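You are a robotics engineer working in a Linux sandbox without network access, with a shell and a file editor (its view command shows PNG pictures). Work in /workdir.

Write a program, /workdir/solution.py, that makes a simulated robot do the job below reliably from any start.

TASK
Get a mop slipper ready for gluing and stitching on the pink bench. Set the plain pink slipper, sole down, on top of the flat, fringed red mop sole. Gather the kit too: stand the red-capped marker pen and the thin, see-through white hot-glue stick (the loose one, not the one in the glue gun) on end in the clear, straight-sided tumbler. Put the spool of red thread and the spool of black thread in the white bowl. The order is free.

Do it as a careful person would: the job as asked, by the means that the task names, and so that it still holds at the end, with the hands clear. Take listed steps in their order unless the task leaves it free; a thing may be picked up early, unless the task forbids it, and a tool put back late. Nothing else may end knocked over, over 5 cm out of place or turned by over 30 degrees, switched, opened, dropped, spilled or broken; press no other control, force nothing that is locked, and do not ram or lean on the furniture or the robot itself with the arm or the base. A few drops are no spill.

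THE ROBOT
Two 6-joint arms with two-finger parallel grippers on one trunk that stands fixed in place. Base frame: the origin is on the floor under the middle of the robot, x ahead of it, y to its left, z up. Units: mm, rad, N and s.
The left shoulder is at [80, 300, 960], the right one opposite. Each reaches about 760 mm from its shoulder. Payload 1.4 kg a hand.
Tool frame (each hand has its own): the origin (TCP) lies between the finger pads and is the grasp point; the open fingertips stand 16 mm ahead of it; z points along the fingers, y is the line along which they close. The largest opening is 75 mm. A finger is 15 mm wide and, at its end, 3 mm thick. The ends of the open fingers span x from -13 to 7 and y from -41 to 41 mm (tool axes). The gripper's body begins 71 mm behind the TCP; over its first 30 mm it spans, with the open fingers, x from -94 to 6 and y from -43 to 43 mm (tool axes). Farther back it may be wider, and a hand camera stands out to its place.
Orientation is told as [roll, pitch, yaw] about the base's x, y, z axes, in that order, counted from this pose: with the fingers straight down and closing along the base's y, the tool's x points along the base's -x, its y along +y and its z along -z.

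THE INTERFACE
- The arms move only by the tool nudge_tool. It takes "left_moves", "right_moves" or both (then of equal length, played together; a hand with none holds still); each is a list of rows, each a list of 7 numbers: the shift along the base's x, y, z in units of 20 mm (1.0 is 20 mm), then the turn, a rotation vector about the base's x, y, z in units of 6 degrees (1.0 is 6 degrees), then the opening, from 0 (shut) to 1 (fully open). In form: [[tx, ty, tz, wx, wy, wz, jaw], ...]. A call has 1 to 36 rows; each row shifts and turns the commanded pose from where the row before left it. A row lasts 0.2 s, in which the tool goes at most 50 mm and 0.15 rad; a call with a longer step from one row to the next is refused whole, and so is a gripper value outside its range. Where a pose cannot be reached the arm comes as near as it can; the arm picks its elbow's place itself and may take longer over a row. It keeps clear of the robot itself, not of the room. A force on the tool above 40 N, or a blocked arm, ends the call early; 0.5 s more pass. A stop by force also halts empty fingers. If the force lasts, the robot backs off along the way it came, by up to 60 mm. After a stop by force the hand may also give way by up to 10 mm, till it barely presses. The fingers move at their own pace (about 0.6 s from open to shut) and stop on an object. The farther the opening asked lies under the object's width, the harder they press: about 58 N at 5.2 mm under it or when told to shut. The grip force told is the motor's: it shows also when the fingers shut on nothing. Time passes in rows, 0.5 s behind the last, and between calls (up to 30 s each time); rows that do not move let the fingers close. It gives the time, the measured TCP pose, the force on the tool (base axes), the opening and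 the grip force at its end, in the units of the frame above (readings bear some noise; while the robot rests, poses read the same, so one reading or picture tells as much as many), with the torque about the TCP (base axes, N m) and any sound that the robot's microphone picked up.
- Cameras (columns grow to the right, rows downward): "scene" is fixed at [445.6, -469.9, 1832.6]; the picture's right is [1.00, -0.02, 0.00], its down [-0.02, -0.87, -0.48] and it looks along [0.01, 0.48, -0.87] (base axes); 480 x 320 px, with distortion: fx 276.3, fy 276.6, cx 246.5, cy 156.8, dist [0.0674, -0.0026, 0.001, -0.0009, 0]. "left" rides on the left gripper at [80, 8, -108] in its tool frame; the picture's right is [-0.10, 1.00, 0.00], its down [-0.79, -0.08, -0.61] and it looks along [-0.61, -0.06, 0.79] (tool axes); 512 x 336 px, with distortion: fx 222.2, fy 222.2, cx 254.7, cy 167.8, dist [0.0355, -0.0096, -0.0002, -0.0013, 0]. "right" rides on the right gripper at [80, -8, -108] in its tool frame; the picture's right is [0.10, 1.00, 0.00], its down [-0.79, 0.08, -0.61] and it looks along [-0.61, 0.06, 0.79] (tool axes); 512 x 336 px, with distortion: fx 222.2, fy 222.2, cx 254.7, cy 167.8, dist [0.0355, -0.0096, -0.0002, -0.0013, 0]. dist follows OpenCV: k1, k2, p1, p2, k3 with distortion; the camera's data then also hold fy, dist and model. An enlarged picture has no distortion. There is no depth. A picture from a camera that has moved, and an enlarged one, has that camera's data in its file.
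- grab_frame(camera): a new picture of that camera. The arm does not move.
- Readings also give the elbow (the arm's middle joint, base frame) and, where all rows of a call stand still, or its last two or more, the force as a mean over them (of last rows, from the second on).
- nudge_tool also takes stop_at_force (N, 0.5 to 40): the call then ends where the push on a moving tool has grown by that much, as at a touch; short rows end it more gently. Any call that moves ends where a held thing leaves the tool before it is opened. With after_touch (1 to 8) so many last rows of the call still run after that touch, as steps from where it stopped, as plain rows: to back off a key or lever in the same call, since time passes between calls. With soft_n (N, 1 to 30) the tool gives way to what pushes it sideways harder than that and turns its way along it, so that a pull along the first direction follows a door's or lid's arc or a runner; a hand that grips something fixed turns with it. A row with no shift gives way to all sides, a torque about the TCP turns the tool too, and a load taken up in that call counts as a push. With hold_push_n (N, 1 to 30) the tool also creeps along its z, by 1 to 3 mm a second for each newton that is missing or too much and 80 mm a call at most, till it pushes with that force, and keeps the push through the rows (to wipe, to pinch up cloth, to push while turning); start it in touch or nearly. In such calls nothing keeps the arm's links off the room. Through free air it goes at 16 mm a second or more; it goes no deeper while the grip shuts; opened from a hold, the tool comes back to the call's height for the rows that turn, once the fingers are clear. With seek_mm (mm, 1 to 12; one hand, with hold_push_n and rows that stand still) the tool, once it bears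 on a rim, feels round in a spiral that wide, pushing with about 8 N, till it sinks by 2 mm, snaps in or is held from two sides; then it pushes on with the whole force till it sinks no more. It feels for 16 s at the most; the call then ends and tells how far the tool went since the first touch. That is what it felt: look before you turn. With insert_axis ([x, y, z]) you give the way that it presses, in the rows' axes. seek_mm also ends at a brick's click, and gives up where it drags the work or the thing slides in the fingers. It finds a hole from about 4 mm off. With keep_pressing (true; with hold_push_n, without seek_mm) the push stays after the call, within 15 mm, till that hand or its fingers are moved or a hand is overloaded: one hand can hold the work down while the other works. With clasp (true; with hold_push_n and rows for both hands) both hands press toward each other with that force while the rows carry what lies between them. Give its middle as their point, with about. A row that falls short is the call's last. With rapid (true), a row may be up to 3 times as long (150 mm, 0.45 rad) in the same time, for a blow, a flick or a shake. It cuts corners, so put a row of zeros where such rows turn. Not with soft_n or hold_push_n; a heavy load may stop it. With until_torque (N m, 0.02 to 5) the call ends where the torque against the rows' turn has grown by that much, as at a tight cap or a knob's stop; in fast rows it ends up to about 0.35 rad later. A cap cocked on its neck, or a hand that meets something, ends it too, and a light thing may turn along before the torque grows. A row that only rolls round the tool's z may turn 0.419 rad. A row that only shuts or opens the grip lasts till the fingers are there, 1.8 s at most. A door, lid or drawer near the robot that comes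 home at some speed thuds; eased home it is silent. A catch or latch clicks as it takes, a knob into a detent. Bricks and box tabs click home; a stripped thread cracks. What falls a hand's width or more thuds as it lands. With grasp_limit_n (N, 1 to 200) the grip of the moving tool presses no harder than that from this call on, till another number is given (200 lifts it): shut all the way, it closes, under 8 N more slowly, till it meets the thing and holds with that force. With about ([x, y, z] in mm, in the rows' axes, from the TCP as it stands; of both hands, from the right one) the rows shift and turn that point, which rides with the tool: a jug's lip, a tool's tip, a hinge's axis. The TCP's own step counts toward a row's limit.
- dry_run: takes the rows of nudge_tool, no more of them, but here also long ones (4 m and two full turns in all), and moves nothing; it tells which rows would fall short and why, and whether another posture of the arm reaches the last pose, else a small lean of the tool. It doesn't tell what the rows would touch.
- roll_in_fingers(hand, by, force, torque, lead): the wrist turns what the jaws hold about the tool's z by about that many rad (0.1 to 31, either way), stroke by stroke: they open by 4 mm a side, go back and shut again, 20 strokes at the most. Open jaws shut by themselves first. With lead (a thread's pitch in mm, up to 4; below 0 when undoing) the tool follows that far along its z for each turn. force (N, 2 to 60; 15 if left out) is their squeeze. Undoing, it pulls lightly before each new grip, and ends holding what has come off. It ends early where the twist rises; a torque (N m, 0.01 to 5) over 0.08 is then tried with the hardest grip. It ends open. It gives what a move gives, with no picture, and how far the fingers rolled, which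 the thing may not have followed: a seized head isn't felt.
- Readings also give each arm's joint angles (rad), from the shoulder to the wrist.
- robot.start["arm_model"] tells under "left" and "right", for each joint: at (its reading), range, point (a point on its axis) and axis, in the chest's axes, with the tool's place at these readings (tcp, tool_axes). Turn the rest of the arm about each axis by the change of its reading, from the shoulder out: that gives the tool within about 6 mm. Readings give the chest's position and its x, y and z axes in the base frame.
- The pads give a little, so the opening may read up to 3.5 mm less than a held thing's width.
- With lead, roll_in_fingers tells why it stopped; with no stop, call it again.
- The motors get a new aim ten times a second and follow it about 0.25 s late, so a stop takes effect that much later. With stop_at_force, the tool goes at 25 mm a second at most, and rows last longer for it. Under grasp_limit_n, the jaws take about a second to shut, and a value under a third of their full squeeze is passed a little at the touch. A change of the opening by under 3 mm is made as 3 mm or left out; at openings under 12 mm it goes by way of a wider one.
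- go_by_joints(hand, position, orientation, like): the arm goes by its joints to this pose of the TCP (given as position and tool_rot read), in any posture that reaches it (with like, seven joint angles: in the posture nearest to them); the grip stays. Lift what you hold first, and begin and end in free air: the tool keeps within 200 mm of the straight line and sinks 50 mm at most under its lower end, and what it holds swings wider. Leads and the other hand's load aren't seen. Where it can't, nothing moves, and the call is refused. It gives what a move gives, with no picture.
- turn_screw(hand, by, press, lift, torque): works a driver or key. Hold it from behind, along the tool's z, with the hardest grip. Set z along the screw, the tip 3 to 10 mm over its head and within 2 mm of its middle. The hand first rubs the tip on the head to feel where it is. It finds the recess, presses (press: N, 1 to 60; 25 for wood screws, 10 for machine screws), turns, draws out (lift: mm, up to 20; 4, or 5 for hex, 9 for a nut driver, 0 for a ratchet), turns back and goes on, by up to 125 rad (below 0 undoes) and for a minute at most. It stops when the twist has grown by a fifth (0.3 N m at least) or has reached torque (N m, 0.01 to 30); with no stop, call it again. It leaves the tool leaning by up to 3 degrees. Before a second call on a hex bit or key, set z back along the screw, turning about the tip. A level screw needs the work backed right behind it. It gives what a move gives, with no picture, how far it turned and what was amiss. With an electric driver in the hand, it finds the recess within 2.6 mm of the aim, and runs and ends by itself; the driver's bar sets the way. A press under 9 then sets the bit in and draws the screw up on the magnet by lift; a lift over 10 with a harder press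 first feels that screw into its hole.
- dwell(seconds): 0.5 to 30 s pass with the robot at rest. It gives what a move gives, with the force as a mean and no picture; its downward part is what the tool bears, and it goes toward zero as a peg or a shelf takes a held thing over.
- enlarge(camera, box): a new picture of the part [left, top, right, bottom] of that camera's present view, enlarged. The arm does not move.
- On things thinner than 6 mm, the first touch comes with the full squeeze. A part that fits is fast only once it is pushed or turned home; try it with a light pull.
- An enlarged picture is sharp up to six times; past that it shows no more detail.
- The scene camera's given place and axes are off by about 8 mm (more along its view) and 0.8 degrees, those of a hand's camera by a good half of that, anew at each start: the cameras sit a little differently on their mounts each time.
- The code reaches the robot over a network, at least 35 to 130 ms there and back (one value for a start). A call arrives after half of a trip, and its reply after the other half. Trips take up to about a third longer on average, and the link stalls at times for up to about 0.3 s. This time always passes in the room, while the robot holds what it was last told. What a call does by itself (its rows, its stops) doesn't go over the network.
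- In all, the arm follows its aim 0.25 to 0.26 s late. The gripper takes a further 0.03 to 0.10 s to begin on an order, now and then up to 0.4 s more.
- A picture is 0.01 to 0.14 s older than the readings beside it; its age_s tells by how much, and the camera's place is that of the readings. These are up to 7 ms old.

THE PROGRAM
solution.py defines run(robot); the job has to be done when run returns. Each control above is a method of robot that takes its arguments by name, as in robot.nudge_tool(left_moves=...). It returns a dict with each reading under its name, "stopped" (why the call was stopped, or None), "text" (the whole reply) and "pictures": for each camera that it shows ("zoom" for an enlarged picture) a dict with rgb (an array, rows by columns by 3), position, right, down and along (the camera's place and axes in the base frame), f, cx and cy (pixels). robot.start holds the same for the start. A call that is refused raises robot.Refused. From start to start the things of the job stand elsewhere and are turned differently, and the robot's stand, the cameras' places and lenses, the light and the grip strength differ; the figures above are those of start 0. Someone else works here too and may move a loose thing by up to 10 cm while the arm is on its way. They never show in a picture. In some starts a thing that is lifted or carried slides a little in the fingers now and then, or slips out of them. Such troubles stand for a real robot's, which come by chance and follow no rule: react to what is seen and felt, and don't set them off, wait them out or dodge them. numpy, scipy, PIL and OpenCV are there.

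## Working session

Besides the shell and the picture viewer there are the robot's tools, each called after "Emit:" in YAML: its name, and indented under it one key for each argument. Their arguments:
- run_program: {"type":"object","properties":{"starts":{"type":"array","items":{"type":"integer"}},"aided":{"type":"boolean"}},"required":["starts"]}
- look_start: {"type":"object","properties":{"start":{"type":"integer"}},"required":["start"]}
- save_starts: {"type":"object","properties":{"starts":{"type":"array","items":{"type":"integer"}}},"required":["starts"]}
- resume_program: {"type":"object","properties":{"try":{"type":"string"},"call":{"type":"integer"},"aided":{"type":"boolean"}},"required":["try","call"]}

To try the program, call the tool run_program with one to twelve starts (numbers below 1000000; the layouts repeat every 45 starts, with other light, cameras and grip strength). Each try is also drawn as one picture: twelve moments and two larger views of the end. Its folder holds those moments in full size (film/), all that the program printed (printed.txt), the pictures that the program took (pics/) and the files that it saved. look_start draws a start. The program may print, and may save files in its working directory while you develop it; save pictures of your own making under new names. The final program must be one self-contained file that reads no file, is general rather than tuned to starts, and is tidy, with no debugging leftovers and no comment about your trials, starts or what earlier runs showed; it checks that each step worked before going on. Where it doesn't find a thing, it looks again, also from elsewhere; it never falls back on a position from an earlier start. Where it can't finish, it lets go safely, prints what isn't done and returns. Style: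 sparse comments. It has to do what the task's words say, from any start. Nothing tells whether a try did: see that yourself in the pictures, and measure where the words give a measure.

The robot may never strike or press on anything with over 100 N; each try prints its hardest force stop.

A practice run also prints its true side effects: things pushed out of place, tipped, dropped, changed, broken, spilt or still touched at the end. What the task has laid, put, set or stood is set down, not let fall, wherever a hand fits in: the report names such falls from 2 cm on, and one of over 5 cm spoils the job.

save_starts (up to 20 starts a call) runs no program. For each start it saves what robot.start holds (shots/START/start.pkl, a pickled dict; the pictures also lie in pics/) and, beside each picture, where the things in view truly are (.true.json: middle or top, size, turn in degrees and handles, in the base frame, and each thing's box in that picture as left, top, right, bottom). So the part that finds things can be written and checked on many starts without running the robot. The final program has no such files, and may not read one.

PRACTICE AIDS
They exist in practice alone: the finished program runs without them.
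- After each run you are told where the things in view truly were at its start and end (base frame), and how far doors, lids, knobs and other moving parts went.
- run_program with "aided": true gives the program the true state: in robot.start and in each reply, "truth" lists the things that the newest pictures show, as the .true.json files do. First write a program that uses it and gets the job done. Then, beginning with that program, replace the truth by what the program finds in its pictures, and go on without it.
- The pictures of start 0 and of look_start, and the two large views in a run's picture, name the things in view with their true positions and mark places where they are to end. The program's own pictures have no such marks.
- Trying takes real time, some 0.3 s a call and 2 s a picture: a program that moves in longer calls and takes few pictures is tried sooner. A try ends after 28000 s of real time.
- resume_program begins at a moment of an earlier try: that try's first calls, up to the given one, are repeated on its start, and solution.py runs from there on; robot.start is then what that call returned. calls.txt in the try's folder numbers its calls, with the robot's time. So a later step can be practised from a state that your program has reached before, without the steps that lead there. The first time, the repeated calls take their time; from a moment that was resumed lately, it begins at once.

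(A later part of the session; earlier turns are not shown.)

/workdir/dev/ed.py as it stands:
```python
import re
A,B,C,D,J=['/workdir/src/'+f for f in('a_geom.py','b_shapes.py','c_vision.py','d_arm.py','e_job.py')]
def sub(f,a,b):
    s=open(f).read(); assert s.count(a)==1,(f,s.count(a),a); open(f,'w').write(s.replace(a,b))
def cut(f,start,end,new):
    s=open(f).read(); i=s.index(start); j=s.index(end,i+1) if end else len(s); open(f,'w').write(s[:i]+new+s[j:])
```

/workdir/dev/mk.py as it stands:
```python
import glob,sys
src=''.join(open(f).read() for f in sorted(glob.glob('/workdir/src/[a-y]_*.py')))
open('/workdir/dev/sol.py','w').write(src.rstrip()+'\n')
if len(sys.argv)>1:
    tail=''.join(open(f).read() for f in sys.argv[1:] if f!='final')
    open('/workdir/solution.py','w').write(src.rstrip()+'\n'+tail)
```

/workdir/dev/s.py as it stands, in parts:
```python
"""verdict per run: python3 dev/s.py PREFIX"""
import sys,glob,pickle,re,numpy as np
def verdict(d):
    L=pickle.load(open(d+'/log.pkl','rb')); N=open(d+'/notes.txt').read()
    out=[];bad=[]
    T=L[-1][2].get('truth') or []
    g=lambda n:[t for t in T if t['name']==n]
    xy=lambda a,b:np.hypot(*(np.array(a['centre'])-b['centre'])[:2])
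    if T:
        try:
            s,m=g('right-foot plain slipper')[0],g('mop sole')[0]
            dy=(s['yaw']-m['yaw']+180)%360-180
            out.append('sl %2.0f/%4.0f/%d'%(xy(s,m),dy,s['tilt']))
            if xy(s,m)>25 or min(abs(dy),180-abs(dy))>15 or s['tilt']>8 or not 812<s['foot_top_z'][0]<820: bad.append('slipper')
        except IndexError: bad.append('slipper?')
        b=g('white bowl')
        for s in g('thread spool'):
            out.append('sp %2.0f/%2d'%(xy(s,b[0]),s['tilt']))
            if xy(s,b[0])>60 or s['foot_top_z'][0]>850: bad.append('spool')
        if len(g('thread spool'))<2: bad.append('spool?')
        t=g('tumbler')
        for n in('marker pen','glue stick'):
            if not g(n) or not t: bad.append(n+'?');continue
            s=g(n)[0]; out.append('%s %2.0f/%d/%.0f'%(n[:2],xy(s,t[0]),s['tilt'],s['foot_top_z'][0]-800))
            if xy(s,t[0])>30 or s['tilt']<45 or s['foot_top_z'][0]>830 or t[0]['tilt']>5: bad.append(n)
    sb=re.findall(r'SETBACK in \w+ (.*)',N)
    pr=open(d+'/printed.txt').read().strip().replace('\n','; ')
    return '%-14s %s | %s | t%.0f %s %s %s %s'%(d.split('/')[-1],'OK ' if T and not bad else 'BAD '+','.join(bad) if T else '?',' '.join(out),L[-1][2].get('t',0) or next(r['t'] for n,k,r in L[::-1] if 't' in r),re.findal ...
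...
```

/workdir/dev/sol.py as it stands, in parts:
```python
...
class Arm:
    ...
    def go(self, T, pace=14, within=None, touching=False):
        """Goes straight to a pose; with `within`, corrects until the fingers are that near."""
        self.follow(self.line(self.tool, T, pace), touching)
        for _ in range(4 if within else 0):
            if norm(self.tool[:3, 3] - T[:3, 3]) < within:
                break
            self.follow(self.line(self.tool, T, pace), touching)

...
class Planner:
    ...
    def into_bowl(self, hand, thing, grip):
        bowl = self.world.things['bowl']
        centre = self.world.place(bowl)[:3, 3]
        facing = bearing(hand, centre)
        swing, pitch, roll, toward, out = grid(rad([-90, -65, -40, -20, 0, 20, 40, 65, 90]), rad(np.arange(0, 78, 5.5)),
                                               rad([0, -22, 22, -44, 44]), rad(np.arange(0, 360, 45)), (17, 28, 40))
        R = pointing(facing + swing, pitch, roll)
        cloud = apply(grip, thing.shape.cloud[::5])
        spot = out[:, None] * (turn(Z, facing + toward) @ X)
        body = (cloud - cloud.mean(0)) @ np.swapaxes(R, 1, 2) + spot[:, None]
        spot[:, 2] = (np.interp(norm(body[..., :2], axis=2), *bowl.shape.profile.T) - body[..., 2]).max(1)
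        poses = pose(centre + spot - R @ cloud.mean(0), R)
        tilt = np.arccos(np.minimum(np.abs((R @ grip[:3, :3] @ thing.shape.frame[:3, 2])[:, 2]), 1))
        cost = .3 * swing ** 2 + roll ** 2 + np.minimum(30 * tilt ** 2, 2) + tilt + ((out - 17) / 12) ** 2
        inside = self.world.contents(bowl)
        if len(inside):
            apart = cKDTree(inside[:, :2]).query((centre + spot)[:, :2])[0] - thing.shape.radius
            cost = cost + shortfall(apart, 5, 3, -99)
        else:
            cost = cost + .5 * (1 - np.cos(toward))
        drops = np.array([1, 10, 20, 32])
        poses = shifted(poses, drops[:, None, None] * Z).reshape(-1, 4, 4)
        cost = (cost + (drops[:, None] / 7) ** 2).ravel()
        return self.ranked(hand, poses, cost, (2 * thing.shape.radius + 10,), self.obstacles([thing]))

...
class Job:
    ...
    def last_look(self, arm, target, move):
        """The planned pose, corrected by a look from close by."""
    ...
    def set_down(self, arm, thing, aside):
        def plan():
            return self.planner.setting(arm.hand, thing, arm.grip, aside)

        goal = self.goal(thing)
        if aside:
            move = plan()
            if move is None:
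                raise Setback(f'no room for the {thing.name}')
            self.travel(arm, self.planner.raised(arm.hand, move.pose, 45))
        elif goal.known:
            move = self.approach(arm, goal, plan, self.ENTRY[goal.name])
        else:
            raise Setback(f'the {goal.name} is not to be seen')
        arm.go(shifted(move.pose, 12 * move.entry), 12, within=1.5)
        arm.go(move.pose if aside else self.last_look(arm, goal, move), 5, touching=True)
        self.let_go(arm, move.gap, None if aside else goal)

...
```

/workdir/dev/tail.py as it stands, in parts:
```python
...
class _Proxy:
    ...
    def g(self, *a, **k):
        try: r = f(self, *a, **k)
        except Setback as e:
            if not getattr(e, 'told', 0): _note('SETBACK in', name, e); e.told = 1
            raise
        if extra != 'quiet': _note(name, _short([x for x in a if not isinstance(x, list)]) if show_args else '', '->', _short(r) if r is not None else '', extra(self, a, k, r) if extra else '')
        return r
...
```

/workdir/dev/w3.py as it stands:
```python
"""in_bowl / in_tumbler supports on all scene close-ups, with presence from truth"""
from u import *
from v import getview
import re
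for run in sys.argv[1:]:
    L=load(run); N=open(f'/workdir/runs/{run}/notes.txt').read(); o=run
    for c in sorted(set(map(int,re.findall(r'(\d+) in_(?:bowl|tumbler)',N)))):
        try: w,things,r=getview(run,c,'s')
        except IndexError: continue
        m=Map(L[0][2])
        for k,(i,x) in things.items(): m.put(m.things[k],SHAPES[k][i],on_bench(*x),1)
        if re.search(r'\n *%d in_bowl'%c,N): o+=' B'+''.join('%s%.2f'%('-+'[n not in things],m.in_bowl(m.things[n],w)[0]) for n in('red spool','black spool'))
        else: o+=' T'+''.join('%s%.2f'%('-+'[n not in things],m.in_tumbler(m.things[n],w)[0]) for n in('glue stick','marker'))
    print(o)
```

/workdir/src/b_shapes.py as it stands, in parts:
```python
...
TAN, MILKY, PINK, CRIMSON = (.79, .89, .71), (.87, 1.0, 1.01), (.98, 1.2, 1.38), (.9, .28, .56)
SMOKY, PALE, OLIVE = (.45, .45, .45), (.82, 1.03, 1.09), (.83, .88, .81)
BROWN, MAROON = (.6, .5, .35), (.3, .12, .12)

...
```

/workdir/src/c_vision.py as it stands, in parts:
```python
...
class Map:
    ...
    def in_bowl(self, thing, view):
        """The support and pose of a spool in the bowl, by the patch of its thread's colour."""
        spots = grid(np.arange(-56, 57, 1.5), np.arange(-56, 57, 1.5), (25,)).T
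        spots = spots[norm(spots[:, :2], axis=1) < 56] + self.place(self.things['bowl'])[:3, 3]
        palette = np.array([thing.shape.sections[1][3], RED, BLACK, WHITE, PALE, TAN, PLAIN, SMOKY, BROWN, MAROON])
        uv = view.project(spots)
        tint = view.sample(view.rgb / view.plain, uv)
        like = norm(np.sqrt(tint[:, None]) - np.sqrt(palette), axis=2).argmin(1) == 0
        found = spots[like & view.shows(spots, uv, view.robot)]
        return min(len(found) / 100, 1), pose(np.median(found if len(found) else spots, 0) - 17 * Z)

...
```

View /workdir/dev/a.png

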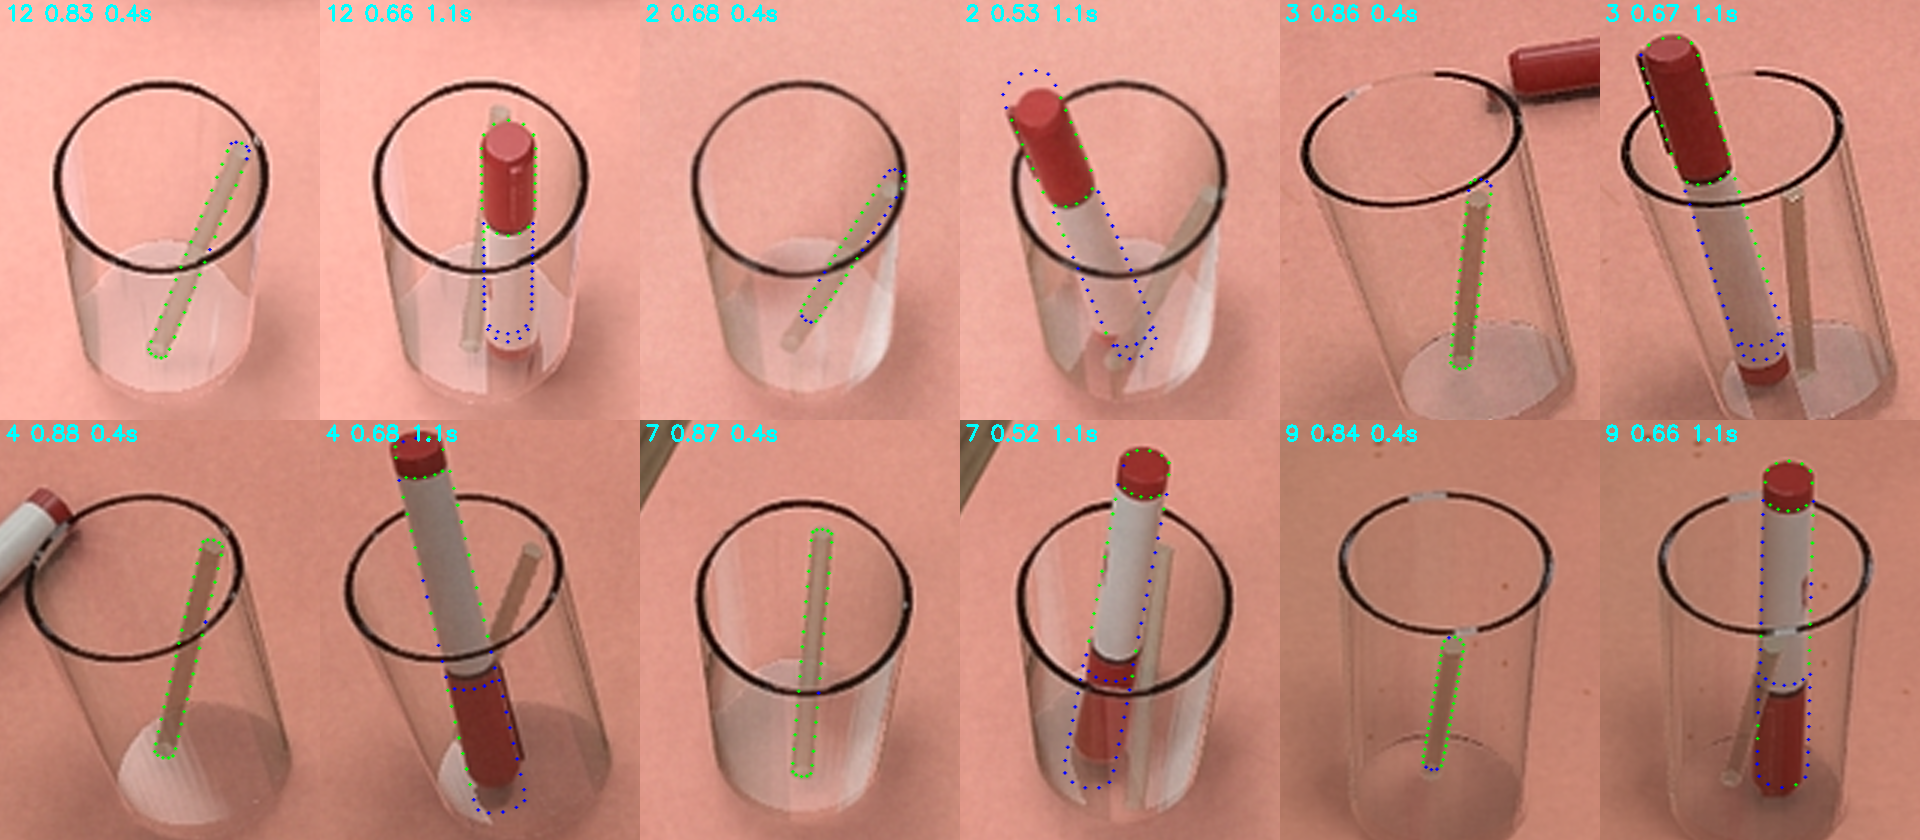

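```bash
cd /workdir; python3 - <<'E'
import sys; sys.path.insert(0,'dev')
from ed import *
sub(C,"PLAIN, SMOKY, (.6, .5, .35)])","PLAIN, SMOKY, BROWN, MAROON])")
sub(B,"SMOKY, PALE, OLIVE = (.45, .45, .45), (.82, 1.03, 1.09), (.83, .88, .81)","SMOKY, PALE, OLIVE = (.45, .45, .45), (.82, 1.03, 1.09), (.83, .88, .81)\nBROWN, MAROON = (.6, .5, .35), (.3, .12, .12)")
E
python3 dev/mk.py; cd dev; python3 w3.py 014_start3 014_start4 014_start12 014_start2; cd ..; for r in 9 4 12; do echo == $r; grep -E -A9 "approach \[\w+,bowl" runs/014_start$r/notes.txt | grep -E "approach|go |set_jaw" | sed -e 's/  */ /g; s/\[ /[/g; s/\.0\b//g' | cut -c1-190; done
```

```text
014_start3 B+1.00-0.28 B+1.00+1.00 T+0.86-0.08 T-0.88+0.67 T+0.88+0.69
014_start4 B+1.00-0.03 B+1.00+1.00 T+0.88-0.13 T+0.88-0.13 T+0.88-0.12 T-0.59+0.68
014_start12 B-0.01+0.79 T+0.83-0.21 B+1.00+1.00 T+0.41+0.66
014_start2 B+0.76-0.00 B+1.00+1.00 T+0.68-0.27 T+0.63+0.53 T+0.62+0.52
== 9
 97 approach [left,bowl,f,66] -> Move(c3.9 p[718.1 32.5 849.2] pitch60 gap38) 
102 go [[718.1 32.5 861.2],12] -> err [-0.5 0.3 -1. ] F [8.3, -3.8, -1.7] gap 26.4 n=1.5 TRUE [724, 28, 855] foot 830 tilt 13 yaw -4 d=[1.6 -2.8 2. ]
105 go [[718.2 32.6 849.2],5] -> err [1.9 -0.5 7.6] F [-4.3, 2, 1.8] gap 26.4 n=None TRUE [727, 27, 852] foot 827 tilt 14 yaw -3 d=[2.1 -3.2 2.3]
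106 set_jaw [38] -> gap 38.4 at [720. 32.2 856.7]
107 go [[720. 32.2 921.7],12] -> err [1.3 -0.3 -1.9] F [2.9, -1.4, -1.4] gap 38.4 n=None 
107 let_go [left,38,bowl] -> 
319 approach [right,bowl,f,66] -> Move(c5.7 p[674.7 23.6 864.8] pitch55 gap38) 
321 go [[674.7 23.6 876.8],12] -> err [0.6 -0.6 0.1] F [0.1, 0.3, 0.6] gap 26.9 n=1.5 TRUE [686, 19, 856] foot 830 tilt 15 yaw 156 d=[3. -4.1 -0.8]
324 go [[674.7 23.6 864.8],5] -> err [-2.3 -0.5 -7.2] F [3.1, 1, 0.8] gap 26.9 n=None TRUE [683, 19, 836] foot 810 tilt 15 yaw 156 d=[3.2 -4.1 -1.4]
325 set_jaw [38] -> gap 37.9 at [672.7 23.3 859.8]
326 go [[672.7 23.3 924.8],12] -> err [-0.1 -0.4 1.5] F [2.7, 1.6, -1.4] gap 37.9 n=None 
== 4
 92 approach [right,bowl,f,66] -> Move(c0.2 p[642.9 3.7 846.6] pitch60 gap38) 
 97 go [[642.9 3.7 858.6],12] -> err [-1.1 0.2 -2.8] F [-2, -0.5, -1.4] gap 26 n=1.5 TRUE [651, 11, 847] foot 825 tilt 1 yaw 172 d=[5.7 5.3 7.2]
100 go [[643. 3.8 846.6],5] -> err [0.1 1. 3.9] F [-1.6, -0.2, 1.5] gap 26 n=None TRUE [652, 12, 842] foot 820 tilt 2 yaw 173 d=[5.3 5.4 7.4]
128 approach [right,bowl,f,66] -> Move(c1.9 p[651. 8.2 850.9] pitch44 gap38) 
131 go [[651. 8.2 862.9],12] -> err [-0.5 0.2 -0.5] F [-6.1, -3.4, -1.5] gap 26.6 n=1.5 TRUE [646, 13, 839] foot 816 tilt 6 yaw -124 d=[-9.4 2.1 -6.1]
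134 go [[651. 8.3 850.9],5] -> err [-0.6 0.4 0.6] F [6.2, 3.1, 1.4] gap 26.6 n=None TRUE [648, 14, 830] foot 807 tilt 6 yaw -124 d=[-7.4 2.7 -4.2]
135 set_jaw [38] -> gap 37.8 at [649.6 9.1 849.9]
136 go [[649.6 9.1 914.9],12] -> err [0.1 0. -3.5] F [3.8, 2.8, -1] gap 37.8 n=None 
136 let_go [right,38,bowl] -> 
== 12
 97 approach [right,bowl,f,66] -> Move(c0.2 p[549.6 36.7 841.2] pitch33 gap38) 
102 go [[549.6 36.7 853.2],12] -> err [-0.2 -0.1 -0.4] F [1, 0.5, -2.6] gap 26.1 n=1.5 TRUE [554, 39, 841] foot 819 tilt 3 yaw 170 d=[2. 0.7 -1.8]
105 go [[549.8 36.8 841.2],5] -> err [0.1 1. 3.9] F [-0.8, 1.4, 0.9] gap 26.1 n=None TRUE [555, 41, 835] foot 812 tilt 4 yaw 170 d=[2.4 1.4 -0.1]
106 set_jaw [38] -> gap 38.1 at [549.8 37.9 845.1]
107 go [[549.8 37.9 910.1],12] -> err [1.8 1.3 3.6] F [-2.9, -1.8, -2.2] gap 38.1 n=None 
107 let_go [right,38,bowl] -> 
165 approach [left,bowl,f,66] -> Move(c2.1 p[544.7 5.9 854.5] pitch55 gap38) 
166 go [[544.7 5.9 866.5],12] -> err [-0.6 0.3 0.9] F [0.5, 0.5, 1.4] gap 26.6 n=1.5 TRUE [543, -1, 849] foot 826 tilt 6 yaw -168 d=[-2.1 -2.7 0.1]
169 go [[544.7 5.9 854.5],5] -> err [-1.7 0.6 -0.9] F [-0.8, 1, 0.9] gap 26.6 n=None TRUE [542, -1, 836] foot 812 tilt 7 yaw -168 d=[-2.1 -3.2 1. ]
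170 set_jaw [38] -> gap 38.6 at [543.3 5.8 852.3]
171 go [[543.3 5.8 917.3],12] -> err [-0.8 0.4 -2.4] F [0.3, 0.6, -2.5] gap 38.6 n=None 
171 let_go [left,38,bowl] -> 
```

```bash
cd /workdir; python3 - <<'E'
import sys; sys.path.insert(0,'dev')
from ed import *
sub(D,"drops = np.array([1, 10, 20, 32])","drops = np.array([-2, 5, 11, 18, 32])")
sub(D,"cost = (cost + (drops[:, None] / 7) ** 2).ravel()","cost = (cost + ((drops[:, None] + 2) / 8) ** 2).ravel()")
sub(J,"arm.go(move.pose if aside else self.last_look(arm, goal, move), 5, touching=True)","arm.go(move.pose if aside else self.last_look(arm, goal, move), 5, within=3, touching=True)")
sub('dev/s.py',"if not g(n) or not t: bad.append(n+'?');continue","if (not g(n) or not t): (out if n=='glue stick' and 'glue' not in open(d+'/printed.txt').read() else bad).append(n[:2]+'?');continue")
E
python3 dev/mk.py dev/tail.py
```

```text
(no output)
```

Emit:
run_program:
  starts: [7,39,13,14,15,17,19,20,21,22,23,24]
  aided: true

```text
start 7: the program ran to its end; ended at 360 s after 222 calls; force stops 0; side effects: none; picture: runs/015_start7/film.png
truly, at the start (base frame, mm): thread spool middle [711.0, 0.0, 821.0], turned -50.0 degrees; white bowl middle [562.0, 42.0, 831.0], turned -93.0 degrees; thread spool middle [626.0, -176.0, 821.0], turned 39.0 degrees; glue stick middle [538.0, -98.0, 803.0], turned 138.0 degrees; tumbler middle [545.0, -228.0, 855.0], turned 60.0 degrees; marker pen middle [500.0, -337.0, 809.0], turned 152.0 degrees; right-foot plain slipper middle [614.0, 215.0, 834.0], turned 3.0 degrees; mop sole middle [583.0, 484.0, 808.0], turned -179.0 degrees; craft drawer middle [670.0, 300.0, 673.0], slid to 0.0 (shut 0.0, open 340.0); mending drawer middle [670.0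, -233.0, 673.0], slid to 0.0 (shut 0.0, open 340.0)
truly, at the end (base frame, mm): thread spool middle [558.0, 39.0, 828.0], turned -75.0 degrees; white bowl middle [562.0, 42.0, 831.0], turned -93.0 degrees; thread spool middle [583.0, 52.0, 828.0], turned 111.0 degrees; glue stick middle [554.0, -221.0, 855.0], turned 74.0 degrees; tumbler middle [545.0, -228.0, 855.0], turned 61.0 degrees; marker pen middle [543.0, -215.0, 875.0], turned -110.0 degrees; right-foot plain slipper middle [582.0, 477.0, 850.0], turned 2.0 degrees; mop sole middle [583.0, 484.0, 808.0], turned -179.0 degrees
truly, parts that move: craft drawer slides from 0 (shut) to 340 (open) mm: 0 at the start, 0 to 0 on the way, 0 at the end; mending drawer slides from 0 (shut) to 340 (open) mm: 0 at the start, 0 to 0 on the way, 0 at the end; glue gun trigger slides from 0 (shut) to 14 (open) mm: -0 at the start, -0 to -0 on the way, -0 at the end; glue gun switch slides from 0 (shut) to 12 (open) mm: 0 at the start, 0 to 0 on the way, 0 at the end

start 39: the program ran to its end; ended at 397 s after 227 calls; force stops 0; side effects: none; picture: runs/015_start39/film.png
truly, at the start (base frame, mm): thread spool middle [764.0, -13.0, 821.0], turned -22.0 degrees; white bowl middle [521.0, 82.0, 831.0], turned 87.0 degrees; thread spool middle [542.0, -188.0, 821.0], turned 112.0 degrees; glue stick middle [466.0, -164.0, 803.0], turned 77.0 degrees; tumbler middle [674.0, -95.0, 855.0], turned -120.0 degrees; marker pen middle [523.0, -300.0, 809.0], turned 57.0 degrees; right-foot plain slipper middle [600.0, 261.0, 834.0], turned 0.0 degrees; mop sole middle [583.0, 486.0, 808.0], turned 2.0 degrees; craft drawer middle [670.0, 350.0, 673.0], slid to 0.0 (shut 0.0, open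 340.0); mending drawer middle [670.0, -183.0, 673.0], slid to 0.0 (shut 0.0, open 340.0)
truly, at the end (base frame, mm): thread spool middle [773.0, -23.0, 821.0], turned -17.0 degrees; white bowl middle [521.0, 82.0, 831.0], turned 87.0 degrees; thread spool middle [538.0, 94.0, 828.0], turned 140.0 degrees; tumbler middle [677.0, -98.0, 855.0], turned -123.0 degrees; marker pen middle [670.0, -97.0, 877.0], turned 14.0 degrees; right-foot plain slipper middle [578.0, 485.0, 850.0], turned 3.0 degrees; mop sole middle [583.0, 486.0, 808.0], turned 2.0 degrees
truly, parts that move: craft drawer slides from 0 (shut) to 340 (open) mm: 0 at the start, 0 to 0 on the way, 0 at the end; mending drawer slides from 0 (shut) to 340 (open) mm: 0 at the start, 0 to 0 on the way, 0 at the end; glue gun trigger slides from 0 (shut) to 14 (open) mm: -0 at the start, -0 to -0 on the way, -0 at the end; loaded glue stick slides from 0 (shut) to 80 (open) mm: 0 at the start, 0 to 0 on the way, 0 at the end; glue gun switch slides from 0 (shut) to 12 (open) mm: 0 at the start, 0 to 0 on the way, 0 at the end
Not done: the red spool is not in its place (bowl).

start 13: the program ran to its end; ended at 421 s after 267 calls; force stops 0; side effects: none; picture: runs/015_start13/film.png
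truly, at the start (base frame, mm): thread spool middle [681.0, -102.0, 821.0], turned -164.0 degrees; white bowl middle [520.0, 0.0, 831.0], turned 161.0 degrees; thread spool middle [638.0, -165.0, 821.0], turned -73.0 degrees; glue stick middle [531.0, -269.0, 803.0], turned -117.0 degrees; tumbler middle [674.0, -308.0, 855.0], turned 3.0 degrees; marker pen middle [546.0, -399.0, 809.0], turned 28.0 degrees; right-foot plain slipper middle [600.0, 161.0, 834.0], turned 0.0 degrees; mop sole middle [586.0, 398.0, 808.0], turned -159.0 degrees; mending drawer middle [670.0, -283.0, 673.0], slid to 0.0 (shut 0.0, open 340.0); craft drawer middle [670.0, 250.0, 673.0], slid to 0.0 (shut 0.0, open 340.0)
truly, at the end (base frame, mm): thread spool middle [464.0, -14.0, 826.0], turned -73.0 degrees; white bowl middle [493.0, -13.0, 831.0], turned 160.0 degrees; thread spool middle [496.0, -31.0, 821.0], turned -68.0 degrees; tumbler middle [674.0, -308.0, 855.0], turned 3.0 degrees; marker pen middle [668.0, -320.0, 875.0], turned 31.0 degrees; right-foot plain slipper middle [585.0, 400.0, 850.0], turned 19.0 degrees; mop sole middle [586.0, 398.0, 808.0], turned -159.0 degrees
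truly, parts that move: mending drawer slides from 0 (shut) to 340 (open) mm: 0 at the start, 0 to 0 on the way, 0 at the end; craft drawer slides from 0 (shut) to 340 (open) mm: 0 at the start, 0 to 0 on the way, 0 at the end; glue gun trigger slides from 0 (shut) to 14 (open) mm: -0 at the start, -0 to -0 on the way, -0 at the end; loaded glue stick slides from 0 (shut) to 80 (open) mm: 0 at the start, 0 to 0 on the way, 0 at the end; glue gun switch slides from 0 (shut) to 12 (open) mm: 0 at the start, 0 to 0 on the way, 0 at the end

start 14: the program ran to its end; ended at 328 s after 186 calls; force stops 0; side effects: none; picture: runs/015_start14/film.png
truly, at the start (base frame, mm): thread spool middle [728.0, -120.0, 821.0], turned -96.0 degrees; white bowl middle [629.0, 11.0, 831.0], turned -84.0 degrees; thread spool middle [515.0, -110.0, 821.0], turned 121.0 degrees; glue stick middle [505.0, -189.0, 803.0], turned -171.0 degrees; tumbler middle [680.0, -256.0, 855.0], turned -125.0 degrees; marker pen middle [552.0, -393.0, 809.0], turned 33.0 degrees; right-foot plain slipper middle [600.0, 161.0, 834.0], turned 0.0 degrees; mop sole middle [646.0, 375.0, 808.0], turned 178.0 degrees; mending drawer middle [670.0, -283.0, 673.0], slid to 0.0 (shut 0.0, open 340.0); craft drawer middle [670.0, 250.0, 673.0], slid to 0.0 (shut 0.0, open 340.0)
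truly, at the end (base frame, mm): thread spool middle [645.0, 19.0, 828.0], turned -82.0 degrees; white bowl middle [629.0, 11.0, 831.0], turned -84.0 degrees; thread spool middle [618.0, 6.0, 828.0], turned 127.0 degrees; tumbler middle [680.0, -256.0, 855.0], turned -125.0 degrees; marker pen middle [682.0, -267.0, 875.0], turned -55.0 degrees; right-foot plain slipper middle [646.0, 382.0, 850.0], turned -3.0 degrees; mop sole middle [646.0, 373.0, 808.0], turned 178.0 degrees
truly, parts that move: mending drawer slides from 0 (shut) to 340 (open) mm: 0 at the start, 0 to 0 on the way, 0 at the end; craft drawer slides from 0 (shut) to 340 (open) mm: 0 at the start, 0 to 0 on the way, 0 at the end; glue gun trigger slides from 0 (shut) to 14 (open) mm: -0 at the start, -0 to -0 on the way, -0 at the end; glue gun switch slides from 0 (shut) to 12 (open) mm: 0 at the start, 0 to 0 on the way, 0 at the end; loaded glue stick slides from 0 (shut) to 80 (open) mm: 0 at the start, 0 to 0 on the way, 0 at the end

start 15: the program ran to its end; ended at 324 s after 196 calls; force stops 0; side effects: none; picture: runs/015_start15/film.png
truly, at the start (base frame, mm): thread spool middle [580.0, -217.0, 821.0], turned 37.0 degrees; white bowl middle [557.0, -17.0, 831.0], turned 92.0 degrees; thread spool middle [693.0, -146.0, 821.0], turned 117.0 degrees; glue stick middle [482.0, -205.0, 803.0], turned 108.0 degrees; tumbler middle [628.0, -365.0, 855.0], turned -103.0 degrees; marker pen middle [506.0, -373.0, 809.0], turned -113.0 degrees; right-foot plain slipper middle [647.0, 168.0, 834.0], turned 8.0 degrees; mop sole middle [762.0, 360.0, 808.0], turned 2.0 degrees; mending drawer middle [670.0, -283.0, 673.0], slid to 0.0 (shut 0.0, open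 340.0); craft drawer middle [670.0, 250.0, 673.0], slid to 0.0 (shut 0.0, open 340.0)
truly, at the end (base frame, mm): thread spool middle [562.0, -4.0, 828.0], turned 57.0 degrees; white bowl middle [557.0, -17.0, 831.0], turned 92.0 degrees; thread spool middle [551.0, -37.0, 828.0], turned -177.0 degrees; tumbler middle [628.0, -365.0, 855.0], turned -103.0 degrees; marker pen middle [623.0, -357.0, 877.0], turned -39.0 degrees; right-foot plain slipper middle [761.0, 363.0, 850.0], turned 2.0 degrees; mop sole middle [765.0, 359.0, 808.0], turned 1.0 degrees
truly, parts that move: mending drawer slides from 0 (shut) to 340 (open) mm: 0 at the start, 0 to 0 on the way, 0 at the end; craft drawer slides from 0 (shut) to 340 (open) mm: 0 at the start, 0 to 0 on the way, 0 at the end; glue gun trigger slides from 0 (shut) to 14 (open) mm: -0 at the start, -0 to -0 on the way, -0 at the end; loaded glue stick slides from 0 (shut) to 80 (open) mm: 0 at the start, 0 to 0 on the way, 0 at the end; glue gun switch slides from 0 (shut) to 12 (open) mm: 0 at the start, 0 to 0 on the way, 0 at the end

start 17: the program ran to its end; ended at 344 s after 212 calls; force stops 0; side effects: none; picture: runs/015_start17/film.png
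truly, at the start (base frame, mm): thread spool middle [658.0, -107.0, 821.0], turned 2.0 degrees; white bowl middle [532.0, -90.0, 831.0], turned -164.0 degrees; thread spool middle [576.0, -226.0, 821.0], turned 123.0 degrees; glue stick middle [558.0, -314.0, 803.0], turned 81.0 degrees; tumbler middle [726.0, -295.0, 855.0], turned 114.0 degrees; marker pen middle [632.0, -350.0, 809.0], turned -73.0 degrees; right-foot plain slipper middle [576.0, 118.0, 834.0], turned 0.0 degrees; mop sole middle [663.0, 282.0, 808.0], turned 6.0 degrees; mending drawer middle [670.0, -333.0, 673.0], slid to 0.0 (shut 0.0, open 340.0); craft drawer middle [670.0, 200.0, 673.0], slid to 0.0 (shut 0.0, open 340.0)
truly, at the end (base frame, mm): thread spool middle [553.0, -82.0, 830.0], turned 30.0 degrees; white bowl middle [532.0, -90.0, 831.0], turned -164.0 degrees; thread spool middle [519.0, -97.0, 828.0], turned 139.0 degrees; tumbler middle [726.0, -295.0, 855.0], turned 114.0 degrees; marker pen middle [723.0, -293.0, 876.0], turned -44.0 degrees; right-foot plain slipper middle [672.0, 293.0, 850.0], turned 6.0 degrees; mop sole middle [663.0, 282.0, 808.0], turned 6.0 degrees
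truly, parts that move: mending drawer slides from 0 (shut) to 340 (open) mm: 0 at the start, 0 to 0 on the way, 0 at the end; craft drawer slides from 0 (shut) to 340 (open) mm: 0 at the start, 0 to 0 on the way, 0 at the end; glue gun trigger slides from 0 (shut) to 14 (open) mm: -0 at the start, -0 to -0 on the way, -0 at the end; glue gun switch slides from 0 (shut) to 12 (open) mm: 0 at the start, 0 to 0 on the way, 0 at the end; loaded glue stick slides from 0 (shut) to 80 (open) mm: 0 at the start, 0 to 0 on the way, 0 at the end

start 19: the program ran to its end; ended at 336 s after 204 calls; force stops 0; side effects: none; picture: runs/015_start19/film.png
truly, at the start (base frame, mm): thread spool middle [726.0, -212.0, 821.0], turned 29.0 degrees; white bowl middle [530.0, -37.0, 831.0], turned 162.0 degrees; thread spool middle [656.0, -68.0, 821.0], turned -70.0 degrees; glue stick middle [544.0, -188.0, 803.0], turned 1.0 degrees; tumbler middle [697.0, -353.0, 855.0], turned 30.0 degrees; marker pen middle [516.0, -289.0, 809.0], turned 129.0 degrees; right-foot plain slipper middle [659.0, 132.0, 834.0], turned -5.0 degrees; mop sole middle [676.0, 380.0, 808.0], turned -160.0 degrees; mending drawer middle [670.0, -283.0, 673.0], slid to 0.0 (shut 0.0, open 340.0); craft drawer middle [670.0, 250.0, 673.0], slid to 0.0 (shut 0.0, open 340.0)
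truly, at the end (base frame, mm): thread spool middle [544.0, -30.0, 828.0], turned 55.0 degrees; white bowl middle [530.0, -37.0, 831.0], turned 162.0 degrees; thread spool middle [517.0, -45.0, 828.0], turned -42.0 degrees; tumbler middle [697.0, -353.0, 855.0], turned 31.0 degrees; marker pen middle [692.0, -344.0, 877.0], turned 6.0 degrees; right-foot plain slipper middle [672.0, 381.0, 850.0], turned 19.0 degrees; mop sole middle [677.0, 379.0, 808.0], turned -160.0 degrees
truly, parts that move: mending drawer slides from 0 (shut) to 340 (open) mm: 0 at the start, 0 to 0 on the way, 0 at the end; craft drawer slides from 0 (shut) to 340 (open) mm: 0 at the start, 0 to 0 on the way, 0 at the end; glue gun trigger slides from 0 (shut) to 14 (open) mm: -0 at the start, -0 to -0 on the way, -0 at the end; loaded glue stick slides from 0 (shut) to 80 (open) mm: 0 at the start, 0 to 0 on the way, 0 at the end; glue gun switch slides from 0 (shut) to 12 (open) mm: 0 at the start, 0 to 0 on the way, 0 at the end

start 20: the program ran to its end; ended at 325 s after 203 calls; force stops 0; side effects: none; picture: runs/015_start20/film.png
truly, at the start (base frame, mm): thread spool middle [659.0, -106.0, 821.0], turned -153.0 degrees; white bowl middle [533.0, -42.0, 831.0], turned -87.0 degrees; thread spool middle [679.0, -275.0, 821.0], turned 37.0 degrees; glue stick middle [486.0, -177.0, 803.0], turned 167.0 degrees; tumbler middle [555.0, -260.0, 855.0], turned 114.0 degrees; marker pen middle [612.0, -386.0, 809.0], turned 164.0 degrees; right-foot plain slipper middle [636.0, 164.0, 834.0], turned 3.0 degrees; mop sole middle [644.0, 382.0, 808.0], turned 177.0 degrees; mending drawer middle [670.0, -333.0, 673.0], slid to 0.0 (shut 0.0, open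 340.0); craft drawer middle [670.0, 200.0, 673.0], slid to 0.0 (shut 0.0, open 340.0)
truly, at the end (base frame, mm): thread spool middle [542.0, -39.0, 828.0], turned -98.0 degrees; white bowl middle [533.0, -42.0, 831.0], turned -87.0 degrees; thread spool middle [518.0, -53.0, 828.0], turned 25.0 degrees; glue stick middle [548.0, -279.0, 858.0], turned -142.0 degrees; tumbler middle [555.0, -260.0, 855.0], turned 114.0 degrees; marker pen middle [558.0, -248.0, 877.0], turned -24.0 degrees; right-foot plain slipper middle [646.0, 379.0, 850.0], turned -4.0 degrees; mop sole middle [644.0, 382.0, 808.0], turned 177.0 degrees
truly, parts that move: mending drawer slides from 0 (shut) to 340 (open) mm: 0 at the start, 0 to 0 on the way, 0 at the end; craft drawer slides from 0 (shut) to 340 (open) mm: 0 at the start, 0 to 0 on the way, 0 at the end; glue gun trigger slides from 0 (shut) to 14 (open) mm: -0 at the start, -0 to -0 on the way, -0 at the end; loaded glue stick slides from 0 (shut) to 80 (open) mm: 0 at the start, 0 to 0 on the way, 0 at the end

start 21: the program ran to its end; ended at 324 s after 203 calls; force stops 0; side effects: none; picture: runs/015_start21/film.png
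truly, at the start (base frame, mm): thread spool middle [718.0, -213.0, 821.0], turned 26.0 degrees; white bowl middle [643.0, -30.0, 831.0], turned 165.0 degrees; thread spool middle [554.0, -279.0, 821.0], turned 38.0 degrees; glue stick middle [464.0, -162.0, 803.0], turned 98.0 degrees; tumbler middle [684.0, -317.0, 855.0], turned 151.0 degrees; marker pen middle [559.0, -400.0, 809.0], turned 138.0 degrees; right-foot plain slipper middle [611.0, 150.0, 834.0], turned 1.0 degrees; mop sole middle [626.0, 356.0, 808.0], turned 7.0 degrees; mending drawer middle [670.0, -283.0, 673.0], slid to 0.0 (shut 0.0, open 340.0); craft drawer middle [670.0, 250.0, 673.0], slid to 0.0 (shut 0.0, open 340.0)
truly, at the end (base frame, mm): thread spool middle [658.0, -25.0, 828.0], turned 64.0 degrees; white bowl middle [643.0, -30.0, 831.0], turned 165.0 degrees; thread spool middle [631.0, -35.0, 828.0], turned 66.0 degrees; tumbler middle [684.0, -317.0, 855.0], turned 151.0 degrees; marker pen middle [692.0, -304.0, 876.0], turned -154.0 degrees; right-foot plain slipper middle [624.0, 358.0, 850.0], turned 6.0 degrees; mop sole middle [626.0, 355.0, 808.0], turned 7.0 degrees
truly, parts that move: mending drawer slides from 0 (shut) to 340 (open) mm: 0 at the start, 0 to 0 on the way, 0 at the end; craft drawer slides from 0 (shut) to 340 (open) mm: 0 at the start, 0 to 0 on the way, 0 at the end; glue gun trigger slides from 0 (shut) to 14 (open) mm: -0 at the start, -0 to -0 on the way, -0 at the end; loaded glue stick slides from 0 (shut) to 80 (open) mm: 0 at the start, 0 to 0 on the way, 0 at the end; glue gun switch slides from 0 (shut) to 12 (open) mm: 0 at the start, 0 to 0 on the way, 0 at the end

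start 22: the program ran to its end; ended at 341 s after 198 calls; force stops 0; side effects: none; picture: runs/015_start22/film.png
truly, at the start (base frame, mm): thread spool middle [675.0, -244.0, 821.0], turned -130.0 degrees; white bowl middle [649.0, -28.0, 831.0], turned 94.0 degrees; thread spool middle [588.0, -152.0, 821.0], turned -11.0 degrees; glue stick middle [480.0, -178.0, 803.0], turned 127.0 degrees; tumbler middle [585.0, -299.0, 855.0], turned -36.0 degrees; marker pen middle [580.0, -415.0, 809.0], turned -146.0 degrees; right-foot plain slipper middle [699.0, 152.0, 834.0], turned 169.0 degrees; mop sole middle [536.0, 410.0, 808.0], turned -90.0 degrees; mending drawer middle [670.0, -283.0, 673.0], slid to 0.0 (shut 0.0, open 340.0); craft drawer middle [670.0, 250.0, 673.0], slid to 0.0 (shut 0.0, open 340.0)
truly, at the end (base frame, mm): thread spool middle [666.0, -20.0, 828.0], turned -64.0 degrees; white bowl middle [649.0, -28.0, 831.0], turned 93.0 degrees; thread spool middle [632.0, -42.0, 828.0], turned -4.0 degrees; tumbler middle [586.0, -300.0, 855.0], turned -37.0 degrees; marker pen middle [592.0, -295.0, 877.0], turned -40.0 degrees; right-foot plain slipper middle [531.0, 416.0, 850.0], turned -91.0 degrees; mop sole middle [534.0, 413.0, 808.0], turned -90.0 degrees
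truly, parts that move: mending drawer slides from 0 (shut) to 340 (open) mm: 0 at the start, 0 to 0 on the way, 0 at the end; craft drawer slides from 0 (shut) to 340 (open) mm: 0 at the start, 0 to 0 on the way, 0 at the end; glue gun trigger slides from 0 (shut) to 14 (open) mm: -0 at the start, -0 to -0 on the way, -0 at the end; loaded glue stick slides from 0 (shut) to 80 (open) mm: 0 at the start, 0 to 0 on the way, 0 at the end; glue gun switch slides from 0 (shut) to 12 (open) mm: 0 at the start, 0 to 0 on the way, 0 at the end

start 23: the program ran to its end; ended at 326 s after 190 calls; force stops 0; side effects: none; picture: runs/015_start23/film.png
truly, at the start (base frame, mm): thread spool middle [613.0, -160.0, 821.0], turned 58.0 degrees; white bowl middle [548.0, 10.0, 831.0], turned -2.0 degrees; thread spool middle [543.0, -150.0, 821.0], turned -171.0 degrees; glue stick middle [502.0, -99.0, 803.0], turned -179.0 degrees; tumbler middle [612.0, -294.0, 855.0], turned -101.0 degrees; marker pen middle [486.0, -292.0, 809.0], turned 129.0 degrees; right-foot plain slipper middle [600.0, 161.0, 834.0], turned 0.0 degrees; mop sole middle [625.0, 339.0, 808.0], turned -171.0 degrees; mending drawer middle [670.0, -283.0, 673.0], slid to 0.0 (shut 0.0, open 340.0); craft drawer middle [670.0, 250.0, 673.0], slid to 0.0 (shut 0.0, open 340.0)
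truly, at the end (base frame, mm): thread spool middle [564.0, 19.0, 828.0], turned 76.0 degrees; white bowl middle [548.0, 10.0, 831.0], turned -2.0 degrees; thread spool middle [535.0, 0.0, 828.0], turned -156.0 degrees; glue stick middle [612.0, -283.0, 855.0], turned 112.0 degrees; tumbler middle [612.0, -294.0, 855.0], turned -101.0 degrees; marker pen middle [603.0, -297.0, 877.0], turned -28.0 degrees; right-foot plain slipper middle [618.0, 336.0, 850.0], turned 6.0 degrees; mop sole middle [625.0, 339.0, 808.0], turned -171.0 degrees
truly, parts that move: mending drawer slides from 0 (shut) to 340 (open) mm: 0 at the start, 0 to 0 on the way, 0 at the end; craft drawer slides from 0 (shut) to 340 (open) mm: 0 at the start, 0 to 0 on the way, 0 at the end; glue gun trigger slides from 0 (shut) to 14 (open) mm: -0 at the start, -0 to -0 on the way, -0 at the end; loaded glue stick slides from 0 (shut) to 80 (open) mm: 0 at the start, 0 to 0 on the way, 0 at the end; glue gun switch slides from 0 (shut) to 12 (open) mm: 0 at the start, 0 to 0 on the way, 0 at the end

start 24: the program ran to its end; ended at 379 s after 217 calls; force stops 0; side effects: none; picture: runs/015_start24/film.png
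truly, at the start (base frame, mm): thread spool middle [635.0, -171.0, 821.0], turned 141.0 degrees; white bowl middle [505.0, 6.0, 831.0], turned -2.0 degrees; thread spool middle [681.0, -177.0, 821.0], turned -89.0 degrees; glue stick middle [532.0, -266.0, 803.0], turned 39.0 degrees; tumbler middle [743.0, -250.0, 855.0], turned -20.0 degrees; marker pen middle [526.0, -414.0, 809.0], turned 176.0 degrees; right-foot plain slipper middle [553.0, 202.0, 834.0], turned 167.0 degrees; mop sole middle [689.0, 410.0, 808.0], turned -175.0 degrees; mending drawer middle [670.0, -283.0, 673.0], slid to 0.0 (shut 0.0, open 340.0); craft drawer middle [670.0, 250.0, 673.0], slid to 0.0 (shut 0.0, open 340.0)
truly, at the end (base frame, mm): thread spool middle [519.0, 13.0, 828.0], turned 163.0 degrees; white bowl middle [505.0, 6.0, 831.0], turned -2.0 degrees; thread spool middle [487.0, 7.0, 828.0], turned -95.0 degrees; glue stick middle [749.0, -240.0, 855.0], turned 97.0 degrees; tumbler middle [743.0, -250.0, 855.0], turned -20.0 degrees; marker pen middle [741.0, -264.0, 876.0], turned 98.0 degrees; right-foot plain slipper middle [688.0, 400.0, 850.0], turned -176.0 degrees; mop sole middle [689.0, 411.0, 808.0], turned -175.0 degrees
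truly, parts that move: mending drawer slides from 0 (shut) to 340 (open) mm: 0 at the start, 0 to 0 on the way, 0 at the end; craft drawer slides from 0 (shut) to 340 (open) mm: 0 at the start, 0 to 0 on the way, 0 at the end; glue gun trigger slides from 0 (shut) to 14 (open) mm: -0 at the start, -0 to -0 on the way, -0 at the end; loaded glue stick slides from 0 (shut) to 80 (open) mm: 0 at the start, 0 to 0 on the way, 0 at the end; glue gun switch slides from 0 (shut) to 12 (open) mm: 0 at the start, 0 to 0 on the way, 0 at the end
```

```bash
cd /workdir; python3 dev/s.py 015; grep -n -E "choose|in_place|SETBACK|find|TRUE.*tilt [1-9][0-9] " runs/015_start13/notes.txt | sed -e 's/  */ /g; s/\[ /[/g' | cut -c1-170 | head -40
```

```text
015_start7     OK  | sl  7/-179/0 sp  5/ 0 sp 23/ 0 ma 13/72/8 gl 11/84/8 | t359 cpu 84  ['stopped in row 6 (right hand): the held '] 
015_start13    OK  | sl  2/ 178/0 sp 29/107 sp 18/90 ma 13/107/7 gl? | t420 cpu 77  ['the red spool has gone', 'the red spool has gone', 'the red spool has gone'] 
015_start14    OK  | sl  9/ 179/0 sp 18/ 0 sp 12/ 0 ma 11/71/8 gl? | t327 cpu 59   
015_start15    OK  | sl  6/   1/0 sp 14/ 0 sp 21/ 0 ma  9/90/9 gl? | t323 cpu 66   
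015_start17    OK  | sl 14/   0/0 sp 22/11 sp 15/ 0 ma  4/90/9 gl? | t344 cpu 73   
015_start19    OK  | sl  5/ 179/0 sp 16/ 0 sp 15/ 0 ma 10/90/9 gl? | t334 cpu 70   
015_start20    OK  | sl  4/ 179/0 sp  9/ 0 sp 19/ 0 ma 12/90/9 gl 20/90/8 | t324 cpu 63   
015_start21    OK  | sl  4/  -1/0 sp 16/ 0 sp 13/ 0 ma 15/75/8 gl? | t322 cpu 79   
015_start22    OK  | sl  4/  -1/0 sp 19/ 0 sp 22/ 0 ma  8/90/9 gl? | t340 cpu 61   
015_start23    OK  | sl  8/ 177/0 sp 18/ 0 sp 16/ 0 ma  9/90/9 gl 11/76/7 | t325 cpu 85   
015_start24    OK  | sl 11/  -1/0 sp 16/ 0 sp 18/ 0 ma 14/80/8 gl 12/75/7 | t379 cpu 93   
015_start39    BAD spool | sl  5/   1/0 sp 273/ 0 sp 21/ 0 ma  7/90/9 gl? | t397 cpu 73  ['the fingers missed the red spool', 'the fingers missed the red spool', 'no way to reach the red spool'] Not done: the red spool is not in its place (bowl).
42: 28 choose -> [left,slipper,False] 
84: 65 in_place [slipper,scene] -> True 
86: 65 choose -> [right,red spool,False] 
147:108 in_place [red spool,scene] -> False 
162:118 in_place [red spool,right] -> False 
164:119 find [red spool] -> 
166:119 choose -> [left,red spool,False] 
173:123 SETBACK in look the red spool has gone
187:133 in_place [red spool,scene] -> False 
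191:133 choose -> [right,black spool,False] 
222:161 go [[533.3 9.6 857.1],12] -> err [23.5 16.3 16.4] F [-0.1, 0.9, 19.2] gap 26.9 n=1.5 TRUE [556.0, 22.0, 870.0] foot 844 tilt 23 yaw -47 d=[-3.8 -5.9 13.4]
228:168 go [[533.3 9.8 845.1],5] -> err [-18.6 -14. -13.7] F [-4.5, -2.2, -1.4] gap 26.9 n=3 TRUE [503.0, -17.0, 833.0] foot 816 tilt 87 yaw -55 d=[-12. -12.8 18.8]
241:173 in_place [black spool,scene] -> True 
252:181 find [red spool] -> 
256:181 choose -> [right,glue stick,False] 
277:196 travel [right,[701.8 -310. 1032.6]] -> err [0.4 -1.5 -9.2] gap 5.6 TRUE [701.0, -318.0, 976.0] foot 927 tilt 76 yaw 0 d=[-1.7 -1.3 -3.7]
281:199 go [[701.3 -311.5 1033.5]] -> err [-0.5 0. 0.5] F [6.4, -0.4, 1.0] gap 5.6 n=2 TRUE [704.0, -320.0, 989.0] foot 939 tilt 82 yaw 10 d=[1. -4.6 -0.4]
283:201 go [[676.4 -311.3 933.5],12] -> err [0.5 0.6 1. ] F [-0.3, -0.9, 0.8] gap 5.6 n=1.5 TRUE [681.0, -319.0, 891.0] foot 840 tilt 82 yaw 10 d=[1.8 -4.4 1. ]
287:203 go [[673.4 -311.3 921.9],5] -> err [0.2 0.3 -0.6] F [0.0, 0.4, 2.6] gap 5.6 n=3 TRUE [677.0, -319.0, 877.0] foot 827 tilt 82 yaw 10 d=[1.2 -4.1 0.3]
297:207 in_place [glue stick,scene] -> True 
300:207 choose -> [left,red spool,False] 
306:210 SETBACK in look the red spool has gone
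320:220 in_place [red spool,scene] -> False 
323:220 choose -> [left,red spool,False] 
329:223 SETBACK in look the red spool has gone
344:233 in_place [red spool,scene] -> True 
346:233 choose -> [right,marker,False] 
368:250 travel [right,[649.2 -316.1 1052.5]] -> err [2.9 0.1 1.8] gap 15.7 TRUE [657.0, -308.0, 1001.0] foot 932 tilt 93 yaw -6 d=[-6.3 1.4 0. ]
372:256 go [[652.2 -316.4 1054.4]] -> err [0.1 -0.2 -1.2] F [10.1, -3.8, 1.7] gap 15.7 n=2 TRUE [658.0, -307.0, 999.0] foot 930 tilt 94 yaw 6 d=[-2.2 1.8 0.9]
374:261 go [[664.7 -316.5 952.2],12] -> err [1. -0.7 1.5] F [1.1, 0.0, -2.3] gap 15.7 n=1.5 TRUE [676.0, -308.0, 901.0] foot 832 tilt 94 yaw 3 d=[2. 1.8 2.5]
378:263 go [[666.3 -316.5 940.3],5] -> err [1. -0.6 -0.9] F [1.5, -1.9, 0.8] gap 15.7 n=3 TRUE [677.0, -308.0, 887.0] foot 819 tilt 94 yaw 3 d=[1.6 1.7 2.8]
389:267 in_place [marker,scene] -> True 
390:267 choose -> 
```

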